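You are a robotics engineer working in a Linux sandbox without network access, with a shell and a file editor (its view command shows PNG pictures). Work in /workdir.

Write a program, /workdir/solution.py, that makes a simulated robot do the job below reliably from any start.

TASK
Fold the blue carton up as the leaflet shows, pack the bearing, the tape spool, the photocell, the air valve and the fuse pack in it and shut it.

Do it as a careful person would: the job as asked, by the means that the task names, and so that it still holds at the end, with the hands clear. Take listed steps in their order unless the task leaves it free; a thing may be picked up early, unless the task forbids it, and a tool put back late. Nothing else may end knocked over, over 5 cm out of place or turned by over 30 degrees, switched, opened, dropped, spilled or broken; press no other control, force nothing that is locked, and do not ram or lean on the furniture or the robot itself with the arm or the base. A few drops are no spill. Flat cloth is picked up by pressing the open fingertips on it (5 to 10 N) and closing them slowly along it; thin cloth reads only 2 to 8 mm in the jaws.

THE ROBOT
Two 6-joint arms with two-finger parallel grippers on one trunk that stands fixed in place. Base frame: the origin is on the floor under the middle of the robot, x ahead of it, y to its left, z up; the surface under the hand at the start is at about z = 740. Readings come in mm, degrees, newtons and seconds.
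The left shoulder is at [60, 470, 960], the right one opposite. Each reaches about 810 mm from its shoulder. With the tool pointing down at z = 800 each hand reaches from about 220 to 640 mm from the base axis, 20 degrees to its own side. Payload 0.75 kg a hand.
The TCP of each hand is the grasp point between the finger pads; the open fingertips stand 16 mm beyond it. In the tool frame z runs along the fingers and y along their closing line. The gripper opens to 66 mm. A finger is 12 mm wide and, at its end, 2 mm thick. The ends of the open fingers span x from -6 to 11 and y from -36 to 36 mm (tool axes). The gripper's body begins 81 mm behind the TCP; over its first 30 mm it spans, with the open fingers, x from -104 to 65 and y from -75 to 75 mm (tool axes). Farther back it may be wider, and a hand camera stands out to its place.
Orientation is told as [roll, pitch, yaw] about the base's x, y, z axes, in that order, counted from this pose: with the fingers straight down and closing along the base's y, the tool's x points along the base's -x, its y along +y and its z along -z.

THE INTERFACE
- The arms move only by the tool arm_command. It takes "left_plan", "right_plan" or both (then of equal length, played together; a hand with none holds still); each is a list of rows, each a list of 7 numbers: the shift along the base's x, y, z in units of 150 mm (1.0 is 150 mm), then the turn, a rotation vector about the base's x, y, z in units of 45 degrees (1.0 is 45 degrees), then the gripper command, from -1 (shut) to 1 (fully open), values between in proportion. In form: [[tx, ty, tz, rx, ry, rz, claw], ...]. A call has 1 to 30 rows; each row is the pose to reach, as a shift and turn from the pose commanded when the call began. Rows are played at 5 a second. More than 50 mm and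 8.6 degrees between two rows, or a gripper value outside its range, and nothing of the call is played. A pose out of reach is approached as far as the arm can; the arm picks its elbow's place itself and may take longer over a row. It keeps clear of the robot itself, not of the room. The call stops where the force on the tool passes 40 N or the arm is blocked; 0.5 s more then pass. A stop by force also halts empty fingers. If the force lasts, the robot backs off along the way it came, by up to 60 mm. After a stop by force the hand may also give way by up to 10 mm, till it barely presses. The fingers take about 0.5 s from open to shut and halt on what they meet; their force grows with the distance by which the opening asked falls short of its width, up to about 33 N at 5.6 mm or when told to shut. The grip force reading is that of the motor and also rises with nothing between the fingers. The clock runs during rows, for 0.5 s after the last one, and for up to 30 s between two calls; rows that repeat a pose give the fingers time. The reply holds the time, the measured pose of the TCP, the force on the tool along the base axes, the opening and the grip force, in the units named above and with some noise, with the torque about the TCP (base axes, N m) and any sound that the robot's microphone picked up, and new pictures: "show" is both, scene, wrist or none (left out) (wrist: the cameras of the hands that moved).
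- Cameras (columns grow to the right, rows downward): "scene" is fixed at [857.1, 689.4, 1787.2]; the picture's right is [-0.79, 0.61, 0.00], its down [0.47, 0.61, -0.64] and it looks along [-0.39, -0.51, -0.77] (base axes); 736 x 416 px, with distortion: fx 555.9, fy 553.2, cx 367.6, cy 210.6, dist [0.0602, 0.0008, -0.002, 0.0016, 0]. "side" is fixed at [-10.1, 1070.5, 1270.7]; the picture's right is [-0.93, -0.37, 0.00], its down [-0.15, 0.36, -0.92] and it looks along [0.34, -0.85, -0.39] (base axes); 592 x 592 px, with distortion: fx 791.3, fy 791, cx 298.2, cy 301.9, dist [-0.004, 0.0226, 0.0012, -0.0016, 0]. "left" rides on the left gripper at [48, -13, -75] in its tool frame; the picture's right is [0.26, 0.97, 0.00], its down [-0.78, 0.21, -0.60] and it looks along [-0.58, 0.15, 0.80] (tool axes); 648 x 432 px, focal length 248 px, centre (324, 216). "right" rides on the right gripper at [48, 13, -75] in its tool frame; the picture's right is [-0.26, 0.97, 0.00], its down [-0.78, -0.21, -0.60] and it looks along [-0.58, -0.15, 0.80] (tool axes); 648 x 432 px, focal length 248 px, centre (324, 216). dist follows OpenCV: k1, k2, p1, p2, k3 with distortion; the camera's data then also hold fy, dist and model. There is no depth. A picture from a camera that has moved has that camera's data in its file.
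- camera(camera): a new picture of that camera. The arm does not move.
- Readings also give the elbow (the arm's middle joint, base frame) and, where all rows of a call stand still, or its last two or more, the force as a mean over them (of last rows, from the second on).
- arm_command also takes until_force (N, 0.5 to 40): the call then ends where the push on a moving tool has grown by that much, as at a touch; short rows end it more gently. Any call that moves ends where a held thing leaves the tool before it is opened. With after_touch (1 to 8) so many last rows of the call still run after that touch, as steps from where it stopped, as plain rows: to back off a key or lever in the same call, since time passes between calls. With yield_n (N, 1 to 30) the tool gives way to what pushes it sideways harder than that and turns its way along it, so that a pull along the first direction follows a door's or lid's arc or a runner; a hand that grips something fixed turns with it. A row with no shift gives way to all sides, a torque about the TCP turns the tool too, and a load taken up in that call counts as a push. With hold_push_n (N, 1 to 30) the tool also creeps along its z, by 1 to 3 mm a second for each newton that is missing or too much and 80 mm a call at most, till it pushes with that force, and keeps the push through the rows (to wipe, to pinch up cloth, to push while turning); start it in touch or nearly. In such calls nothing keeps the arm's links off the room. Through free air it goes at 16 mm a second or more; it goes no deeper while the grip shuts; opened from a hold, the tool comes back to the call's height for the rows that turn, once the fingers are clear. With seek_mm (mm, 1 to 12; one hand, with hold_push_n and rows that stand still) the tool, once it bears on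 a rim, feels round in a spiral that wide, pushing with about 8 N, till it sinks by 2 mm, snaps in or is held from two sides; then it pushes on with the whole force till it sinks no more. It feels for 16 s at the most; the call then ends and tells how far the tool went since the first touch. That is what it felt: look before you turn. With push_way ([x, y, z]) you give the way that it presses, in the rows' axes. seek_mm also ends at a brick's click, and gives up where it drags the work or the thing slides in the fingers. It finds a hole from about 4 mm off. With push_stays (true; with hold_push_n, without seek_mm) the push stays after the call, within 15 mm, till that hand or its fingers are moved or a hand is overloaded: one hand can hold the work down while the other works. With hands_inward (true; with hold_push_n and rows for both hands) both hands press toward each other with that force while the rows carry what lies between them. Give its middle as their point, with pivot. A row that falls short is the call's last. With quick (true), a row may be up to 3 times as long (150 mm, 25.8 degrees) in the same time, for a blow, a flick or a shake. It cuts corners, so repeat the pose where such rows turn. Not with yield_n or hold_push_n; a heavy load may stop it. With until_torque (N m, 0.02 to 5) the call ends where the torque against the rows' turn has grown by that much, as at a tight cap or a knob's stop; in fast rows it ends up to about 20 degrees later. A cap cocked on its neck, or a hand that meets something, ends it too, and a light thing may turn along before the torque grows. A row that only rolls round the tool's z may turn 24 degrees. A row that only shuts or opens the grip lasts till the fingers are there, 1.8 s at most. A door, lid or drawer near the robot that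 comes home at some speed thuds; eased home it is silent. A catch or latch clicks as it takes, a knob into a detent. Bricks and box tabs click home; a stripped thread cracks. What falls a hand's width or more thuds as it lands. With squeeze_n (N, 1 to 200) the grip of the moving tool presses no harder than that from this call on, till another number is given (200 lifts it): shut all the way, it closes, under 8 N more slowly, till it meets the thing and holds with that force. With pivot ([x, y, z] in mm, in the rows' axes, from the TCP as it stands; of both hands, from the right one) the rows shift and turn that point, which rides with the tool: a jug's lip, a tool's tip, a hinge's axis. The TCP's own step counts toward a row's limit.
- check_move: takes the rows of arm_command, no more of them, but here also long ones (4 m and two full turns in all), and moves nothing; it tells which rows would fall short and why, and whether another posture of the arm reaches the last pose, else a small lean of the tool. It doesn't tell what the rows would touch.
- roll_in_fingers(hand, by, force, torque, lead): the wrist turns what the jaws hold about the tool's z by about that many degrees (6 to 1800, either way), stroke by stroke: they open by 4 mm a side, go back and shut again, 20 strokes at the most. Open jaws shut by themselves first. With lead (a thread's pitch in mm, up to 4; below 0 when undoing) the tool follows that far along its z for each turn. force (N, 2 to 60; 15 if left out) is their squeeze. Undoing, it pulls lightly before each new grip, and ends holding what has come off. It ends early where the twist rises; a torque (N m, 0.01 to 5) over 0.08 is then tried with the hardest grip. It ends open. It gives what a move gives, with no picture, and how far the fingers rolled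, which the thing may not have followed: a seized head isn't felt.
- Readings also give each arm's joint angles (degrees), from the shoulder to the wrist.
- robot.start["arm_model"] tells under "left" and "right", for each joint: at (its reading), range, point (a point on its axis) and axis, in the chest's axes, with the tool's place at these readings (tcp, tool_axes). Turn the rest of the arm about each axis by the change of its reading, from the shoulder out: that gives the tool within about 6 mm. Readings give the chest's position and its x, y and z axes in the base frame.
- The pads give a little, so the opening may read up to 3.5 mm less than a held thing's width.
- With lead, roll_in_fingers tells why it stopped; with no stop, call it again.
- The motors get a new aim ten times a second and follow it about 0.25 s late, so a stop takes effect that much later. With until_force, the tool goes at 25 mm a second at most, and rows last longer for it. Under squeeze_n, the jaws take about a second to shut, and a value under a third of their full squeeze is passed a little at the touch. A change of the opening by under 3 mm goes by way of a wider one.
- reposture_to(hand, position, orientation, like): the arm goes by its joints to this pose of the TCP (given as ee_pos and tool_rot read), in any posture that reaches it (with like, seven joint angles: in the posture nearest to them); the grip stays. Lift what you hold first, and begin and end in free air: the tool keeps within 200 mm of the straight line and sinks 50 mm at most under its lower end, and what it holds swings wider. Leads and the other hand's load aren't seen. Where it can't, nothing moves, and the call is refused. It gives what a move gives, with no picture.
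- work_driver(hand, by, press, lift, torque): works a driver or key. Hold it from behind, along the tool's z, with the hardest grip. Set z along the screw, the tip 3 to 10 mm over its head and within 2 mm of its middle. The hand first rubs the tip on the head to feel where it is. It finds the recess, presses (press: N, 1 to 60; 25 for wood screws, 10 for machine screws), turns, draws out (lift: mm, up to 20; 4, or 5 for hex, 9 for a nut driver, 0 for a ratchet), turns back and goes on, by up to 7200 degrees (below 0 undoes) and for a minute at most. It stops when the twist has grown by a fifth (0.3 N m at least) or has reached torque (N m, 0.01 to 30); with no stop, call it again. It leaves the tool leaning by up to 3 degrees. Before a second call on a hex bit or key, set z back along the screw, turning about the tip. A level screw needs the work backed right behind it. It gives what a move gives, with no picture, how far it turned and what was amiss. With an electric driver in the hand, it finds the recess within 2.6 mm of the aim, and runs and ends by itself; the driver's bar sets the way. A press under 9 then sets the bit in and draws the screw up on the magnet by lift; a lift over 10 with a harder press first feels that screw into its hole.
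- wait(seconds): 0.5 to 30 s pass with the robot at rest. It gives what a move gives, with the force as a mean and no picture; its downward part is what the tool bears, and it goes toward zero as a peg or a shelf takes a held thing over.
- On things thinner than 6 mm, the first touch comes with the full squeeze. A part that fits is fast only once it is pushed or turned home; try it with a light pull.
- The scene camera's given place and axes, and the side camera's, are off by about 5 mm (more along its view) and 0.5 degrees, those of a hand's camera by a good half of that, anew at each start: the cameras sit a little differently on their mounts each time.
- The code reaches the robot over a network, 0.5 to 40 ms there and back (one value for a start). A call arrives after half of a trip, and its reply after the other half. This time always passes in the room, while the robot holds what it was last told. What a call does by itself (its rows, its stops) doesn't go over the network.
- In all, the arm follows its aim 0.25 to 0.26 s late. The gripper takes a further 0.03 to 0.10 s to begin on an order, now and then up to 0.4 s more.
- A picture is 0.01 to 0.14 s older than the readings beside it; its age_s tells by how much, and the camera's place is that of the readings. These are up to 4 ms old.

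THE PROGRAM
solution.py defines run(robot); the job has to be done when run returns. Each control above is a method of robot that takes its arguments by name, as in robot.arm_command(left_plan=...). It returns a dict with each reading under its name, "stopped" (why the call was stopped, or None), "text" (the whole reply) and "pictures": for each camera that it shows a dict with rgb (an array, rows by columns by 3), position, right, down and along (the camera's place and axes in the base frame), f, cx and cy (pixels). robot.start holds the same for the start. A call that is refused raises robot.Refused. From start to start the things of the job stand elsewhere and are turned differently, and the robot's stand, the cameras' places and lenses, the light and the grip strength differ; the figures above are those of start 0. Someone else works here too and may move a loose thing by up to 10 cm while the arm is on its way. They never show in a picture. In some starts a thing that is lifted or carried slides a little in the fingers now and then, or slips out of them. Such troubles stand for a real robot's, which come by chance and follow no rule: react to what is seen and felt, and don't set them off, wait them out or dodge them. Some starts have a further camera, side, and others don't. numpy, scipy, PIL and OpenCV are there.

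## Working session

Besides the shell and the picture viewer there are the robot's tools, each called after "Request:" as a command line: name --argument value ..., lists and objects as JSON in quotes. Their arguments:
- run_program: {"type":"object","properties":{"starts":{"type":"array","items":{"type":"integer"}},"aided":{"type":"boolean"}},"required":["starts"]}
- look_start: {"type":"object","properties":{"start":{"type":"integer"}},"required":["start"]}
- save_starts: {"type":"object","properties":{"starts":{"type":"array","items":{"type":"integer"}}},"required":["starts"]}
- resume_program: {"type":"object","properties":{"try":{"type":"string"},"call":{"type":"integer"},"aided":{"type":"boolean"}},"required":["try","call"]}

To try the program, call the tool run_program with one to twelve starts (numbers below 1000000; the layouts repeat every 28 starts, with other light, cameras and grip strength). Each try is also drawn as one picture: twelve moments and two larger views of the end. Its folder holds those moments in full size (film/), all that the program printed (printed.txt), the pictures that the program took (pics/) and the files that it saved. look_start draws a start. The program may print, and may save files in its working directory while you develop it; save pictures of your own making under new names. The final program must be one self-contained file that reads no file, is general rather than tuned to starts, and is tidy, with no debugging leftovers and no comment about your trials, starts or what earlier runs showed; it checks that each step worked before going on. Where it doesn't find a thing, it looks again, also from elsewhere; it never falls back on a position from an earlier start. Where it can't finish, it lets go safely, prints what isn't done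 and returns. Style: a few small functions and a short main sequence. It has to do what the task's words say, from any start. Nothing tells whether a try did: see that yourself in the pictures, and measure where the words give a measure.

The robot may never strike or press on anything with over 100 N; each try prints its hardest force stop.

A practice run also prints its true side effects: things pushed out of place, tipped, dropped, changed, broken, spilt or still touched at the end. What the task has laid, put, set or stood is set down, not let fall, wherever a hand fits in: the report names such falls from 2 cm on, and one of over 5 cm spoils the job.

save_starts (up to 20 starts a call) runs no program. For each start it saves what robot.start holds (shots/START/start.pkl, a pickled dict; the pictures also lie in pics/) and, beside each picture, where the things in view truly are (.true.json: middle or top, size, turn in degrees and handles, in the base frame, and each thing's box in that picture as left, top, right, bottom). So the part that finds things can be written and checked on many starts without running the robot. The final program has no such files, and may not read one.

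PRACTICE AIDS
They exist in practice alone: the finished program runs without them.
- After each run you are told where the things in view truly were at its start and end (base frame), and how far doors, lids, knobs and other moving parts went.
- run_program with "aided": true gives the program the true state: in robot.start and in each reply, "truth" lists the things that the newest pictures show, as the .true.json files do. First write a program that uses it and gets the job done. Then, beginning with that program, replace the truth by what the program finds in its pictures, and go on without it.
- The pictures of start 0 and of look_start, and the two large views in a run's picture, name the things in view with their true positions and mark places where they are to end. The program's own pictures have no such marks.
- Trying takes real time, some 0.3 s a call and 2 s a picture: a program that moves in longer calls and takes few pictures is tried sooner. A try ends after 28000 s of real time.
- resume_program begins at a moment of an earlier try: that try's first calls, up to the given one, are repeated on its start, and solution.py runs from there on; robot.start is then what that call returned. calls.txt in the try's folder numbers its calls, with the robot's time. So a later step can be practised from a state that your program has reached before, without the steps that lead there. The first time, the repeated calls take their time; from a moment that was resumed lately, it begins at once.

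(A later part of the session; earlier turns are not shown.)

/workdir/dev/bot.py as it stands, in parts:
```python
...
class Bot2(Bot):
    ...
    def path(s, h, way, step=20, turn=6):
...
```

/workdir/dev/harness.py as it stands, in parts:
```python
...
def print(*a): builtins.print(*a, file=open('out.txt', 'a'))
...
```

```bash
cd /workdir && python3 - <<'E'
import cv2,numpy as np,glob,os,json
ps=sorted(glob.glob('runs/117_start1469/pics/*.png'));print(' '.join(os.path.basename(p)[:5] for p in ps[-60:]))
i=max(k for k,p in enumerate(ps) if 'scene' in p);T=[]
for p in ps[i-18:i-14]+ps[i+1:i+3]:
    im=cv2.resize(cv2.imread(p),(432,288));cv2.putText(im,os.path.basename(p),(5,18),0,.6,(0,255,255),2);T.append(im)
cv2.imwrite('tmp/m.png',np.vstack([np.hstack(T[k:k+3]) for k in (0,3)]))
E
grep -B16 -A1 reposture runs/117_start1469/calls.txt | tail -19 | tr '\n' ';'
```

```text
182_r 183_r 187_r 189_r 193_l 193_r 194_r 204_r 205_r 206_r 211_l 211_r 213_l 214_l 214_r 219_r 224_l 226_l 227_l 227_r 232_r 237_l 239_l 240_l 240_r 245_r 253_l 253_r 254_l 254_r 255_l 255_r 256_l 256_r 257_l 257_r 258_l 258_r 259_l 259_r 260_s 262_l 264_l 264_r 268_r 273_l 275_l 276_l 276_r 282_l 287_l 289_l 290_l 290_r 295_l 301_l 302_l 302_r 316_l 316_r
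194 601.0 s arm_command;195 604.3 s arm_command;196 605.9 s arm_command;197 609.2 s arm_command;198 611.0 s arm_command;199 612.5 s arm_command;200 615.9 s arm_command;201 618.2 s arm_command;202 620.9 s arm_command;203 626.0 s arm_command;204 626.8 s arm_command;205 627.7 s arm_command;206 629.1 s arm_command;207 630.2 s arm_command;208 633.1 s arm_command;209 635.3 s arm_command;210 637.4 s reposture_to;211 639.5 s reposture_to;212 641.0 s arm_command;
```

View /workdir/tmp/m.png

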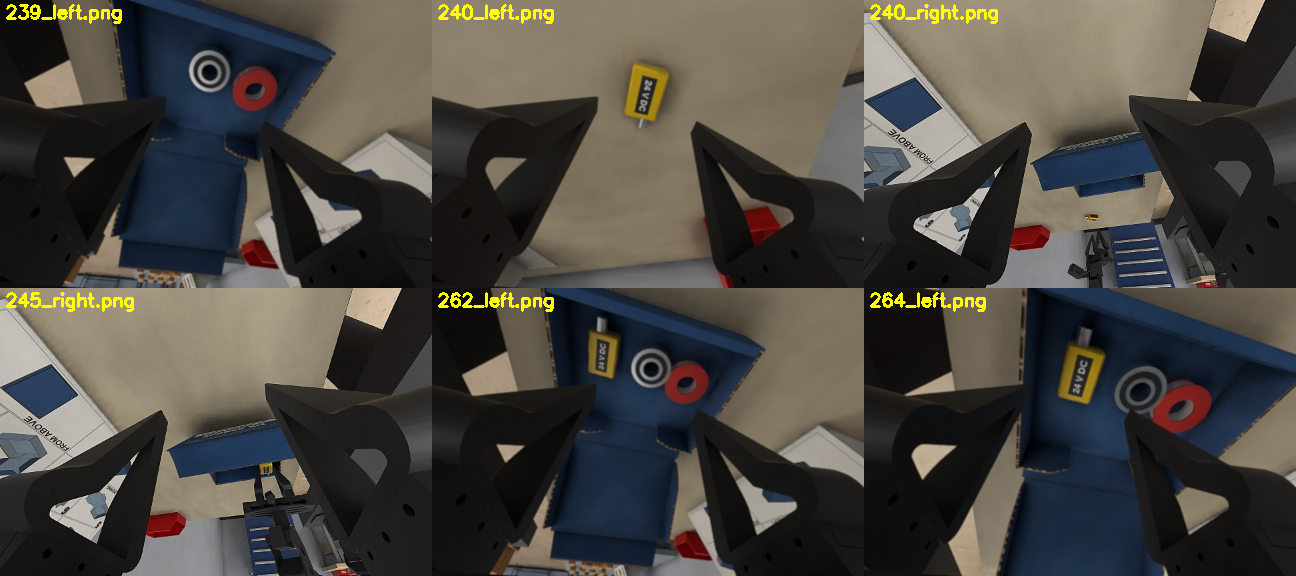

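Request:
run_program --starts '[2818,2847,2876,2905,2936,2965]'

```text
start 2818: the program ran to its end; ended at 705 s after 236 calls; force stops 0; side effects: none; picture: runs/118_start2818/film.png
truly, at the start (base frame, mm): blue carton middle [409.0, 69.0, 741.0], turned 169.0 degrees; bearing middle [395.0, 422.0, 749.0], turned -99.0 degrees; blue carton inside top [409.0, 68.0, 743.0], turned 169.0 degrees; tape spool middle [606.0, 346.0, 749.0], turned 164.0 degrees; photocell middle [282.0, 403.0, 749.0], turned -60.0 degrees; air valve middle [430.0, -415.0, 750.0], turned 61.0 degrees; fuse pack middle [541.0, -255.0, 749.0], turned 13.0 degrees; blue carton back wall middle [390.0, -34.0, 741.0], turned to -0.0 degrees (shut 90.0, open 0.0); blue carton lid middle [371.0, -133.0, 741.0], turned to 0.0 degrees (shut 90.0, open 0.0); blue carton right back ear middle [271.0, -11.0, 741.0], turned to 0.0 degrees (shut 90.0, open 0.0); blue carton right lid wing middle [262.0, -115.0, 741.0], turned to 0.0 degrees (shut 90.0, open 0.0); blue carton lid flap middle [353.0, -228.0, 741.0], turned to 0.0 degrees (shut 90.0, open 0.0); blue carton left lid wing middle [479.0, -157.0, 741.0], turned to 0.0 degrees (shut 90.0, open 0.0); blue carton left back ear middle [508.0, -57.0, 741.0], turned to 0.0 degrees (shut 90.0, open 0.0); blue carton right side middle [291.0, 92.0, 741.0], turned to 0.0 degrees (shut 90.0, open 0.0); blue carton right front ear middle [311.0, 198.0, 741.0], turned to -0.0 degrees (shut 90.0, open 0.0)
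truly, at the end (base frame, mm): blue carton middle [400.0, 85.0, 741.0], turned -176.0 degrees; bearing middle [401.0, 105.0, 752.0], turned 90.0 degrees; blue carton inside top [401.0, 83.0, 743.0], turned -176.0 degrees; tape spool middle [456.0, 107.0, 752.0], turned 166.0 degrees; photocell middle [343.0, 112.0, 752.0], turned 94.0 degrees; air valve middle [442.0, 49.0, 753.0], turned -177.0 degrees; fuse pack middle [360.0, 45.0, 752.0], turned -177.0 degrees; blue carton wall top middle [395.0, 163.0, 789.0], turned to 93.4 degrees (shut 90.0, open 0.0); blue carton front wall middle [394.0, 167.0, 766.0], turned to 89.4 degrees (shut 90.0, open 0.0); blue carton inner wall middle [395.0, 159.0, 766.0], turned to 85.7 degrees (shut 90.0, open 0.0); blue carton lid flap middle [395.0, 155.0, 767.0], turned to 86.1 degrees (shut 90.0, open 0.0); blue carton right front ear middle [327.0, 158.0, 766.0], turned to 89.6 degrees (shut 90.0, open 0.0); blue carton left front ear middle [462.0, 168.0, 766.0], turned to 89.6 degrees (shut 90.0, open 0.0); blue carton lid middle [401.0, 78.0, 788.0], turned to 93.6 degrees (shut 90.0, open 0.0); blue carton right side middle [304.0, 78.0, 766.0], turned to 89.6 degrees (shut 90.0, open 0.0); blue carton right lid wing middle [309.0, 74.0, 770.0], turned to 89.7 degrees (shut 90.0, open 0.0)
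truly, parts that move: blue carton back wall turns from 90 (shut) to 0 (open) degrees: -0 at the start, -2.2 to 90.6 on the way, 88.8 at the end; blue carton lid turns from 90 (shut) to 0 (open) degrees: 0 at the start, -0.4 to 93.7 on the way, 93.6 at the end; blue carton right back ear turns from 90 (shut) to 0 (open) degrees: 0 at the start, -78.4 to 172 on the way, 90.5 at the end; blue carton right lid wing turns from 90 (shut) to 0 (open) degrees: 0 at the start, 0 to 172 on the way, 89.7 at the end; blue carton lid flap turns from 90 (shut) to 0 (open) degrees: 0 at the start, 0 to 136.4 on the way, 86.1 at the end; blue carton left lid wing turns from 90 (shut) to 0 (open) degrees: 0 at the start, 0 to 172 on the way, 90 at the end; blue carton left back ear turns from 90 (shut) to 0 (open) degrees: 0 at the start, -54 to 172 on the way, 89.5 at the end; blue carton right side turns from 90 (shut) to 0 (open) degrees: 0 at the start, 0 to 161.2 on the way, 89.6 at the end
The carton is packed and shut.

start 2847: the program ran to its end; ended at 736 s after 243 calls; force stops 0; side effects: none; picture: runs/118_start2847/film.png
truly, at the start (base frame, mm): blue carton middle [369.0, 85.0, 741.0], turned 161.0 degrees; bearing middle [303.0, 378.0, 749.0], turned 170.0 degrees; blue carton inside top [368.0, 84.0, 743.0], turned 161.0 degrees; tape spool middle [476.0, 478.0, 749.0], turned -18.0 degrees; photocell middle [454.0, 310.0, 749.0], turned 127.0 degrees; air valve middle [420.0, -412.0, 750.0], turned 84.0 degrees; fuse pack middle [426.0, -320.0, 749.0], turned -66.0 degrees; blue carton inner wall middle [422.0, 236.0, 741.0], turned to 0.0 degrees (shut 90.0, open 0.0); blue carton wall top middle [413.0, 211.0, 741.0], turned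 to -0.0 degrees (shut 90.0, open 0.0); blue carton front wall middle [404.0, 185.0, 741.0], turned to -0.0 degrees (shut 90.0, open 0.0); blue carton back wall middle [334.0, -15.0, 741.0], turned to -0.0 degrees (shut 90.0, open 0.0); blue carton lid middle [300.0, -109.0, 741.0], turned to 0.0 degrees (shut 90.0, open 0.0); blue carton right front ear middle [291.0, 227.0, 741.0], turned to -0.0 degrees (shut 90.0, open 0.0); blue carton left front ear middle [518.0, 147.0, 741.0], turned to -0.0 degrees (shut 90.0, open 0.0); blue carton left lid wing middle [403.0, -149.0, 741.0], turned to 0.0 degrees (shut 90.0, open 0.0); blue carton left back ear middle [447.0, -54.0, 741.0], turned to 0.0 degrees (shut 90.0, open 0.0)
truly, at the end (base frame, mm): blue carton middle [397.0, 81.0, 741.0], turned -175.0 degrees; bearing middle [398.0, 105.0, 752.0], turned 17.0 degrees; blue carton inside top [397.0, 79.0, 743.0], turned -175.0 degrees; tape spool middle [453.0, 103.0, 752.0], turned 151.0 degrees; photocell middle [341.0, 109.0, 752.0], turned 94.0 degrees; air valve middle [442.0, 46.0, 753.0], turned -175.0 degrees; fuse pack middle [360.0, 42.0, 752.0], turned -175.0 degrees; blue carton wall top middle [391.0, 159.0, 789.0], turned to 93.3 degrees (shut 90.0, open 0.0); blue carton front wall middle [390.0, 163.0, 766.0], turned to 89.4 degrees (shut 90.0, open 0.0); blue carton inner wall middle [391.0, 156.0, 766.0], turned to 85.8 degrees (shut 90.0, open 0.0); blue carton lid flap middle [391.0, 151.0, 763.0], turned to 84.7 degrees (shut 90.0, open 0.0); blue carton right front ear middle [323.0, 154.0, 766.0], turned to 89.6 degrees (shut 90.0, open 0.0); blue carton left front ear middle [458.0, 165.0, 766.0], turned to 89.6 degrees (shut 90.0,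 open 0.0); blue carton lid middle [398.0, 74.0, 786.0], turned to 94.9 degrees (shut 90.0, open 0.0); blue carton right side middle [301.0, 73.0, 766.0], turned to 89.7 degrees (shut 90.0, open 0.0); blue carton right lid wing middle [306.0, 69.0, 768.0], turned to 89.3 degrees (shut 90.0, open 0.0)
truly, parts that move: blue carton inner wall turns from 90 (shut) to 0 (open) degrees: 0 at the start, 0 to 103.6 on the way, 85.8 at the end; blue carton wall top turns from 90 (shut) to 0 (open) degrees: -0 at the start, -0 to 95 on the way, 93.3 at the end; blue carton front wall turns from 90 (shut) to 0 (open) degrees: -0 at the start, -0.1 to 90.5 on the way, 89.4 at the end; blue carton back wall turns from 90 (shut) to 0 (open) degrees: -0 at the start, -2.4 to 90.6 on the way, 87.5 at the end; blue carton lid turns from 90 (shut) to 0 (open) degrees: 0 at the start, -0.4 to 95 on the way, 94.9 at the end; blue carton right front ear turns from 90 (shut) to 0 (open) degrees: -0 at the start, -78.8 to 170.6 on the way, 89.6 at the end; blue carton left front ear turns from 90 (shut) to 0 (open) degrees: -0 at the start, -63.1 to 165.8 on the way, 89.6 at the end; blue carton left lid wing turns from 90 (shut) to 0 (open) degrees: 0 at the start, 0 to 172 on the way, 90 at the end
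The carton is packed and shut.

start 2876: the program ran to its end; ended at 721 s after 242 calls; force stops 0; side effects: none; picture: runs/118_start2876/film.png
truly, at the start (base frame, mm): blue carton middle [381.0, -75.0, 741.0], turned 8.0 degrees; bearing middle [306.0, 414.0, 749.0], turned -148.0 degrees; blue carton inside top [381.0, -74.0, 743.0], turned 8.0 degrees; tape spool middle [399.0, 374.0, 749.0], turned -29.0 degrees; photocell middle [542.0, 328.0, 749.0], turned -20.0 degrees; air valve middle [288.0, -320.0, 750.0], turned 106.0 degrees; fuse pack middle [400.0, -410.0, 749.0], turned -151.0 degrees; blue carton lid flap middle [338.0, 224.0, 741.0], turned to 0.0 degrees (shut 90.0, open 0.0); blue carton lid middle [352.0, 129.0, 741.0], turned to 0.0 degrees (shut 90.0, open 0.0); blue carton right lid wing middle [461.0, 148.0, 741.0], turned to 0.0 degrees (shut 90.0, open 0.0); blue carton left lid wing middle [242.0, 116.0, 741.0], turned to 0.0 degrees (shut 90.0, open 0.0); blue carton back wall middle [366.0, 29.0, 741.0], turned to -0.0 degrees (shut 90.0, open 0.0); blue carton left side middle [262.0, -92.0, 741.0], turned to 0.0 degrees (shut 90.0, open 0.0); blue carton right back ear middle [485.0, 46.0, 741.0], turned to 0.0 degrees (shut 90.0, open 0.0); blue carton left front ear middle [277.0, -199.0, 741.0], turned to -0.0 degrees (shut 90.0, open 0.0); blue carton left back ear middle [247.0, 12.0, 741.0], turned to 0.0 degrees (shut 90.0, open 0.0)
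truly, at the end (base frame, mm): blue carton middle [410.0, -92.0, 741.0], turned 2.0 degrees; bearing middle [413.0, -60.0, 752.0], turned 46.0 degrees; blue carton inside top [410.0, -90.0, 743.0], turned 2.0 degrees; tape spool middle [466.0, -63.0, 752.0], turned 146.0 degrees; photocell middle [357.0, -51.0, 752.0], turned 91.0 degrees; air valve middle [454.0, -121.0, 753.0], turned -179.0 degrees; fuse pack middle [370.0, -123.0, 752.0], turned 1.0 degrees; blue carton wall top middle [413.0, -170.0, 789.0], turned to 93.3 degrees (shut 90.0, open 0.0); blue carton front wall middle [413.0, -174.0, 766.0], turned to 89.4 degrees (shut 90.0, open 0.0); blue carton inner wall middle [413.0, -167.0, 766.0], turned to 85.9 degrees (shut 90.0, open 0.0); blue carton lid flap middle [412.0, -162.0, 763.0], turned to 85.1 degrees (shut 90.0, open 0.0); blue carton left front ear middle [345.0, -172.0, 766.0], turned to 89.6 degrees (shut 90.0, open 0.0); blue carton right front ear middle [480.0, -168.0, 766.0], turned to 89.6 degrees (shut 90.0, open 0.0); blue carton lid middle [410.0, -85.0, 786.0], turned to 94.6 degrees (shut 90.0, open 0.0); blue carton left side middle [314.0, -95.0, 766.0], turned to 89.6 degrees (shut 90.0, open 0.0); blue carton left lid wing middle [318.0, -90.0, 768.0], turned to 88.4 degrees (shut 90.0, open 0.0)
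truly, parts that move: blue carton lid flap turns from 90 (shut) to 0 (open) degrees: 0 at the start, -0.1 to 134.2 on the way, 85.1 at the end; blue carton lid turns from 90 (shut) to 0 (open) degrees: 0 at the start, -0.3 to 94.8 on the way, 94.6 at the end; blue carton right lid wing turns from 90 (shut) to 0 (open) degrees: 0 at the start, 0 to 172 on the way, 89.9 at the end; blue carton left lid wing turns from 90 (shut) to 0 (open) degrees: 0 at the start, 0 to 172 on the way, 88.4 at the end; blue carton back wall turns from 90 (shut) to 0 (open) degrees: -0 at the start, -2.4 to 90.6 on the way, 88.1 at the end; blue carton left side turns from 90 (shut) to 0 (open) degrees: 0 at the start, 0 to 160.8 on the way, 89.6 at the end; blue carton right back ear turns from 90 (shut) to 0 (open) degrees: 0 at the start, -52.1 to 171 on the way, 89.4 at the end; blue carton left front ear turns from 90 (shut) to 0 (open) degrees: -0 at the start, -78.1 to 169.7 on the way, 89.6 at the end
The carton is packed and shut.

start 2905: the program ran to its end; ended at 730 s after 243 calls; force stops 0; side effects: none; picture: runs/118_start2905/film.png
truly, at the start (base frame, mm): blue carton middle [392.0, 117.0, 741.0], turned 159.0 degrees; bearing middle [527.0, 391.0, 749.0], turned -152.0 degrees; blue carton inside top [392.0, 115.0, 743.0], turned 159.0 degrees; tape spool middle [426.0, 369.0, 749.0], turned -170.0 degrees; photocell middle [320.0, 371.0, 749.0], turned 113.0 degrees; air valve middle [352.0, -259.0, 750.0], turned -29.0 degrees; fuse pack middle [458.0, -267.0, 749.0], turned 55.0 degrees; blue carton back wall middle [354.0, 18.0, 741.0], turned to -0.0 degrees (shut 90.0, open 0.0); blue carton lid middle [318.0, -76.0, 741.0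], turned to 0.0 degrees (shut 90.0, open 0.0); blue carton right back ear middle [242.0, 62.0, 741.0], turned to 0.0 degrees (shut 90.0, open 0.0); blue carton right lid wing middle [214.0, -39.0, 741.0], turned to 0.0 degrees (shut 90.0, open 0.0); blue carton inner wall middle [450.0, 266.0, 741.0], turned to 0.0 degrees (shut 90.0, open 0.0); blue carton wall top middle [440.0, 241.0, 741.0], turned to -0.0 degrees (shut 90.0, open 0.0); blue carton right front ear middle [318.0, 260.0, 741.0], turned to -0.0 degrees (shut 90.0, open 0.0); blue carton front wall middle [430.0, 215.0, 741.0], turned to -0.0 degrees (shut 90.0, open 0.0); blue carton lid flap middle [284.0, -165.0, 741.0], turned to 0.0 degrees (shut 90.0, open 0.0)
truly, at the end (base frame, mm): blue carton middle [390.0, 86.0, 741.0], turned -175.0 degrees; bearing middle [391.0, 110.0, 752.0], turned -137.0 degrees; blue carton inside top [391.0, 84.0, 743.0], turned -175.0 degrees; tape spool middle [444.0, 109.0, 752.0], turned 15.0 degrees; photocell middle [335.0, 100.0, 752.0], turned -90.0 degrees; air valve middle [435.0, 51.0, 753.0], turned -176.0 degrees; fuse pack middle [353.0, 44.0, 752.0], turned -176.0 degrees; blue carton wall top middle [384.0, 164.0, 789.0], turned to 92.6 degrees (shut 90.0, open 0.0); blue carton front wall middle [383.0, 167.0, 766.0], turned to 89.4 degrees (shut 90.0, open 0.0); blue carton inner wall middle [384.0, 160.0, 766.0], turned to 86.6 degrees (shut 90.0, open 0.0); blue carton lid flap middle [384.0, 156.0, 763.0], turned to 84.7 degrees (shut 90.0, open 0.0); blue carton right front ear middle [317.0, 158.0, 766.0], turned to 89.6 degrees (shut 90.0, open 0.0); blue carton left front ear middle [451.0, 170.0, 766.0], turned to 89.6 degrees (shut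 90.0, open 0.0); blue carton lid middle [391.0, 79.0, 786.0], turned to 94.9 degrees (shut 90.0, open 0.0); blue carton right side middle [294.0, 77.0, 766.0], turned to 89.7 degrees (shut 90.0, open 0.0); blue carton right lid wing middle [299.0, 73.0, 768.0], turned to 89.5 degrees (shut 90.0, open 0.0)
truly, parts that move: blue carton back wall turns from 90 (shut) to 0 (open) degrees: -0 at the start, -2.5 to 90.6 on the way, 87.5 at the end; blue carton lid turns from 90 (shut) to 0 (open) degrees: 0 at the start, -0.4 to 95 on the way, 94.9 at the end; blue carton right back ear turns from 90 (shut) to 0 (open) degrees: 0 at the start, -78.9 to 172 on the way, 89.4 at the end; blue carton right lid wing turns from 90 (shut) to 0 (open) degrees: 0 at the start, 0 to 172 on the way, 89.5 at the end; blue carton inner wall turns from 90 (shut) to 0 (open) degrees: 0 at the start, 0 to 110.8 on the way, 86.6 at the end; blue carton wall top turns from 90 (shut) to 0 (open) degrees: -0 at the start, -0 to 94.7 on the way, 92.6 at the end; blue carton right front ear turns from 90 (shut) to 0 (open) degrees: -0 at the start, -78.8 to 169.7 on the way, 89.6 at the end; blue carton front wall turns from 90 (shut) to 0 (open) degrees: -0 at the start, -0.1 to 90.5 on the way, 89.4 at the end
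The carton is packed and shut.

start 2936: the program ran to its end; ended at 728 s after 241 calls; force stops 0; side effects: none; picture: runs/118_start2936/film.png
truly, at the start (base frame, mm): blue carton middle [432.0, 118.0, 741.0], turned 164.0 degrees; bearing middle [377.0, 334.0, 749.0], turned -120.0 degrees; blue carton inside top [432.0, 116.0, 743.0], turned 164.0 degrees; tape spool middle [573.0, 344.0, 749.0], turned -109.0 degrees; photocell middle [468.0, 381.0, 749.0], turned 130.0 degrees; air valve middle [655.0, -229.0, 750.0], turned -108.0 degrees; fuse pack middle [285.0, -251.0, 749.0], turned -6.0 degrees; blue carton wall top middle [470.0, 246.0, 741.0], turned to -0.0 degrees (shut 90.0, open 0.0); blue carton front wall middle [462.0, 219.0, 741.0], turned to -0.0 degrees (shut 90.0, open 0.0); blue carton inner wall middle [477.0, 272.0, 741.0], turned to 0.0 degrees (shut 90.0, open 0.0); blue carton right front ear middle [347.0, 255.0, 741.0], turned to -0.0 degrees (shut 90.0, open 0.0); blue carton right side middle [316.0, 152.0, 741.0], turned to 0.0 degrees (shut 90.0, open 0.0); blue carton right lid wing middle [267.0, -52.0, 741.0], turned to 0.0 degrees (shut 90.0, open 0.0); blue carton left front ear middle [578.0, 187.0, 741.0], turned to -0.0 degrees (shut 90.0, open 0.0); blue carton lid middle [374.0, -80.0, 741.0], turned to 0.0 degrees (shut 90.0, open 0.0); blue carton right back ear middle [287.0, 51.0, 741.0], turned to 0.0 degrees (shut 90.0, open 0.0)
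truly, at the end (base frame, mm): blue carton middle [405.0, 73.0, 741.0], turned -176.0 degrees; bearing middle [405.0, 95.0, 752.0], turned 79.0 degrees; blue carton inside top [405.0, 71.0, 743.0], turned -176.0 degrees; tape spool middle [460.0, 96.0, 752.0], turned -106.0 degrees; photocell middle [348.0, 96.0, 752.0], turned -89.0 degrees; air valve middle [446.0, 37.0, 753.0], turned 5.0 degrees; fuse pack middle [364.0, 38.0, 752.0], turned -177.0 degrees; blue carton wall top middle [400.0, 151.0, 789.0], turned to 93.2 degrees (shut 90.0, open 0.0); blue carton front wall middle [399.0, 155.0, 766.0], turned to 89.4 degrees (shut 90.0, open 0.0); blue carton inner wall middle [400.0, 147.0, 766.0], turned to 85.9 degrees (shut 90.0, open 0.0); blue carton lid flap middle [400.0, 143.0, 764.0], turned to 84.9 degrees (shut 90.0, open 0.0); blue carton right front ear middle [332.0, 147.0, 766.0], turned to 89.6 degrees (shut 90.0, open 0.0); blue carton left front ear middle [467.0, 156.0, 766.0], turned to 89.6 degrees (shut 90.0, open 0.0); blue carton lid middle [405.0, 66.0, 786.0], turned to 94.7 degrees (shut 90.0, open 0.0); blue carton right side middle [308.0, 66.0, 766.0], turned to 89.7 degrees (shut 90.0, open 0.0); blue carton right lid wing middle [313.0, 62.0, 768.0], turned to 89.0 degrees (shut 90.0, open 0.0)
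truly, parts that move: blue carton wall top turns from 90 (shut) to 0 (open) degrees: -0 at the start, -0 to 94.9 on the way, 93.2 at the end; blue carton front wall turns from 90 (shut) to 0 (open) degrees: -0 at the start, -0.1 to 90.5 on the way, 89.4 at the end; blue carton inner wall turns from 90 (shut) to 0 (open) degrees: 0 at the start, 0 to 110.7 on the way, 85.9 at the end; blue carton right front ear turns from 90 (shut) to 0 (open) degrees: -0 at the start, -78.5 to 170.6 on the way, 89.6 at the end; blue carton right side turns from 90 (shut) to 0 (open) degrees: 0 at the start, 0 to 161 on the way, 89.7 at the end; blue carton right lid wing turns from 90 (shut) to 0 (open) degrees: 0 at the start, 0 to 172 on the way, 89 at the end; blue carton left front ear turns from 90 (shut) to 0 (open) degrees: -0 at the start, -62.7 to 165.2 on the way, 89.6 at the end; blue carton lid turns from 90 (shut) to 0 (open) degrees: 0 at the start, -0.4 to 94.9 on the way, 94.7 at the end
The carton is packed and shut.

start 2965: the program ran to its end; ended at 754 s after 244 calls; force stops 0; side effects: none; picture: runs/118_start2965/film.png
truly, at the start (base frame, mm): blue carton middle [382.0, -17.0, 741.0], turned -169.0 degrees; bearing middle [273.0, 243.0, 749.0], turned 19.0 degrees; blue carton inside top [382.0, -19.0, 743.0], turned -169.0 degrees; tape spool middle [342.0, 379.0, 749.0], turned 180.0 degrees; photocell middle [604.0, 255.0, 749.0], turned -156.0 degrees; air valve middle [552.0, -391.0, 750.0], turned -36.0 degrees; fuse pack middle [294.0, -384.0, 749.0], turned 106.0 degrees; blue carton lid middle [420.0, -220.0, 741.0], turned to 0.0 degrees (shut 90.0, open 0.0); blue carton back wall middle [401.0, -121.0,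 741.0], turned to -0.0 degrees (shut 90.0, open 0.0); blue carton right lid wing middle [312.0, -243.0, 741.0], turned to 0.0 degrees (shut 90.0, open 0.0); blue carton right back ear middle [283.0, -143.0, 741.0], turned to 0.0 degrees (shut 90.0, open 0.0); blue carton inner wall middle [352.0, 140.0, 741.0], turned to 0.0 degrees (shut 90.0, open 0.0); blue carton wall top middle [357.0, 114.0, 741.0], turned to -0.0 degrees (shut 90.0, open 0.0); blue carton lid flap middle [437.0, -314.0, 741.0], turned to 0.0 degrees (shut 90.0, open 0.0); blue carton front wall middle [362.0, 87.0, 741.0], turned to -0.0 degrees (shut 90.0, open 0.0); blue carton left lid wing middle [529.0, -203.0, 741.0], turned to 0.0 degrees (shut 90.0, open 0.0)
truly, at the end (base frame, mm): blue carton middle [406.0, 74.0, 741.0], turned -175.0 degrees; bearing middle [410.0, 96.0, 752.0], turned -124.0 degrees; blue carton inside top [407.0, 72.0, 743.0], turned -175.0 degrees; tape spool middle [461.0, 96.0, 752.0], turned 7.0 degrees; photocell middle [352.0, 105.0, 752.0], turned 95.0 degrees; air valve middle [450.0, 38.0, 753.0], turned 6.0 degrees; fuse pack middle [370.0, 39.0, 752.0], turned -174.0 degrees; blue carton wall top middle [400.0, 152.0, 789.0], turned to 94.0 degrees (shut 90.0, open 0.0); blue carton front wall middle [400.0, 156.0, 766.0], turned to 89.4 degrees (shut 90.0, open 0.0); blue carton inner wall middle [400.0, 148.0, 765.0], turned to 85.1 degrees (shut 90.0, open 0.0); blue carton lid flap middle [401.0, 144.0, 763.0], turned to 84.7 degrees (shut 90.0, open 0.0); blue carton right front ear middle [333.0, 146.0, 766.0], turned to 89.6 degrees (shut 90.0, open 0.0); blue carton left front ear middle [467.0, 158.0, 766.0], turned to 89.6 degrees (shut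 90.0, open 0.0); blue carton lid middle [407.0, 67.0, 786.0], turned to 94.9 degrees (shut 90.0, open 0.0); blue carton right side middle [310.0, 66.0, 766.0], turned to 89.8 degrees (shut 90.0, open 0.0); blue carton right lid wing middle [315.0, 61.0, 768.0], turned to 88.5 degrees (shut 90.0, open 0.0)
truly, parts that move: blue carton lid turns from 90 (shut) to 0 (open) degrees: 0 at the start, -0.4 to 95 on the way, 94.9 at the end; blue carton back wall turns from 90 (shut) to 0 (open) degrees: -0 at the start, -2.2 to 90.6 on the way, 87.5 at the end; blue carton right lid wing turns from 90 (shut) to 0 (open) degrees: 0 at the start, 0 to 172 on the way, 88.5 at the end; blue carton right back ear turns from 90 (shut) to 0 (open) degrees: 0 at the start, -76.9 to 172 on the way, 89.4 at the end; blue carton inner wall turns from 90 (shut) to 0 (open) degrees: 0 at the start, 0 to 109 on the way, 85.1 at the end; blue carton wall top turns from 90 (shut) to 0 (open) degrees: -0 at the start, -0 to 94.9 on the way, 94 at the end; blue carton lid flap turns from 90 (shut) to 0 (open) degrees: 0 at the start, -0.1 to 128.2 on the way, 84.7 at the end; blue carton front wall turns from 90 (shut) to 0 (open) degrees: -0 at the start, -0.1 to 90.4 on the way, 89.4 at the end
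Could not pack the bearing: the fingers have missed the bearing
The carton is packed and shut.
```

```bash
cd /workdir && cmp solution.py final_v2.py && echo same; grep -nE '#|open\(|truth|pickle|np\.load|imread|imwrite' solution.py; grep -n 'print(' solution.py; wc -l solution.py
```

```text
same
1357:            print(f"Could not {name}: {why}")
1370:    print("Not done: " + ", ".join(name for name, _ in steps) if steps else "The carton is packed and shut.")
1370 solution.py
```

View /workdir/runs/118_start2965/film.png

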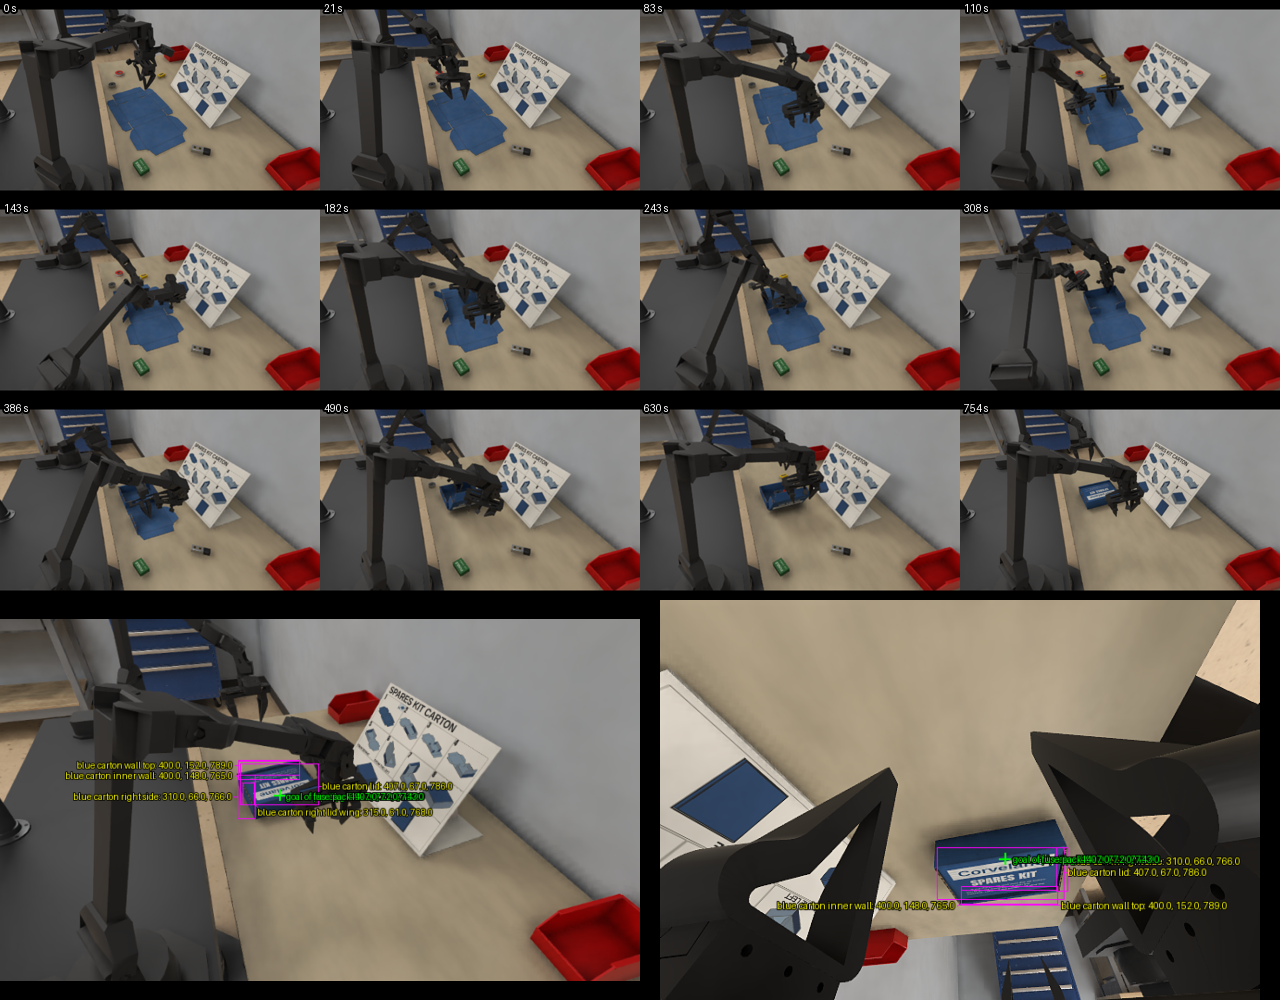

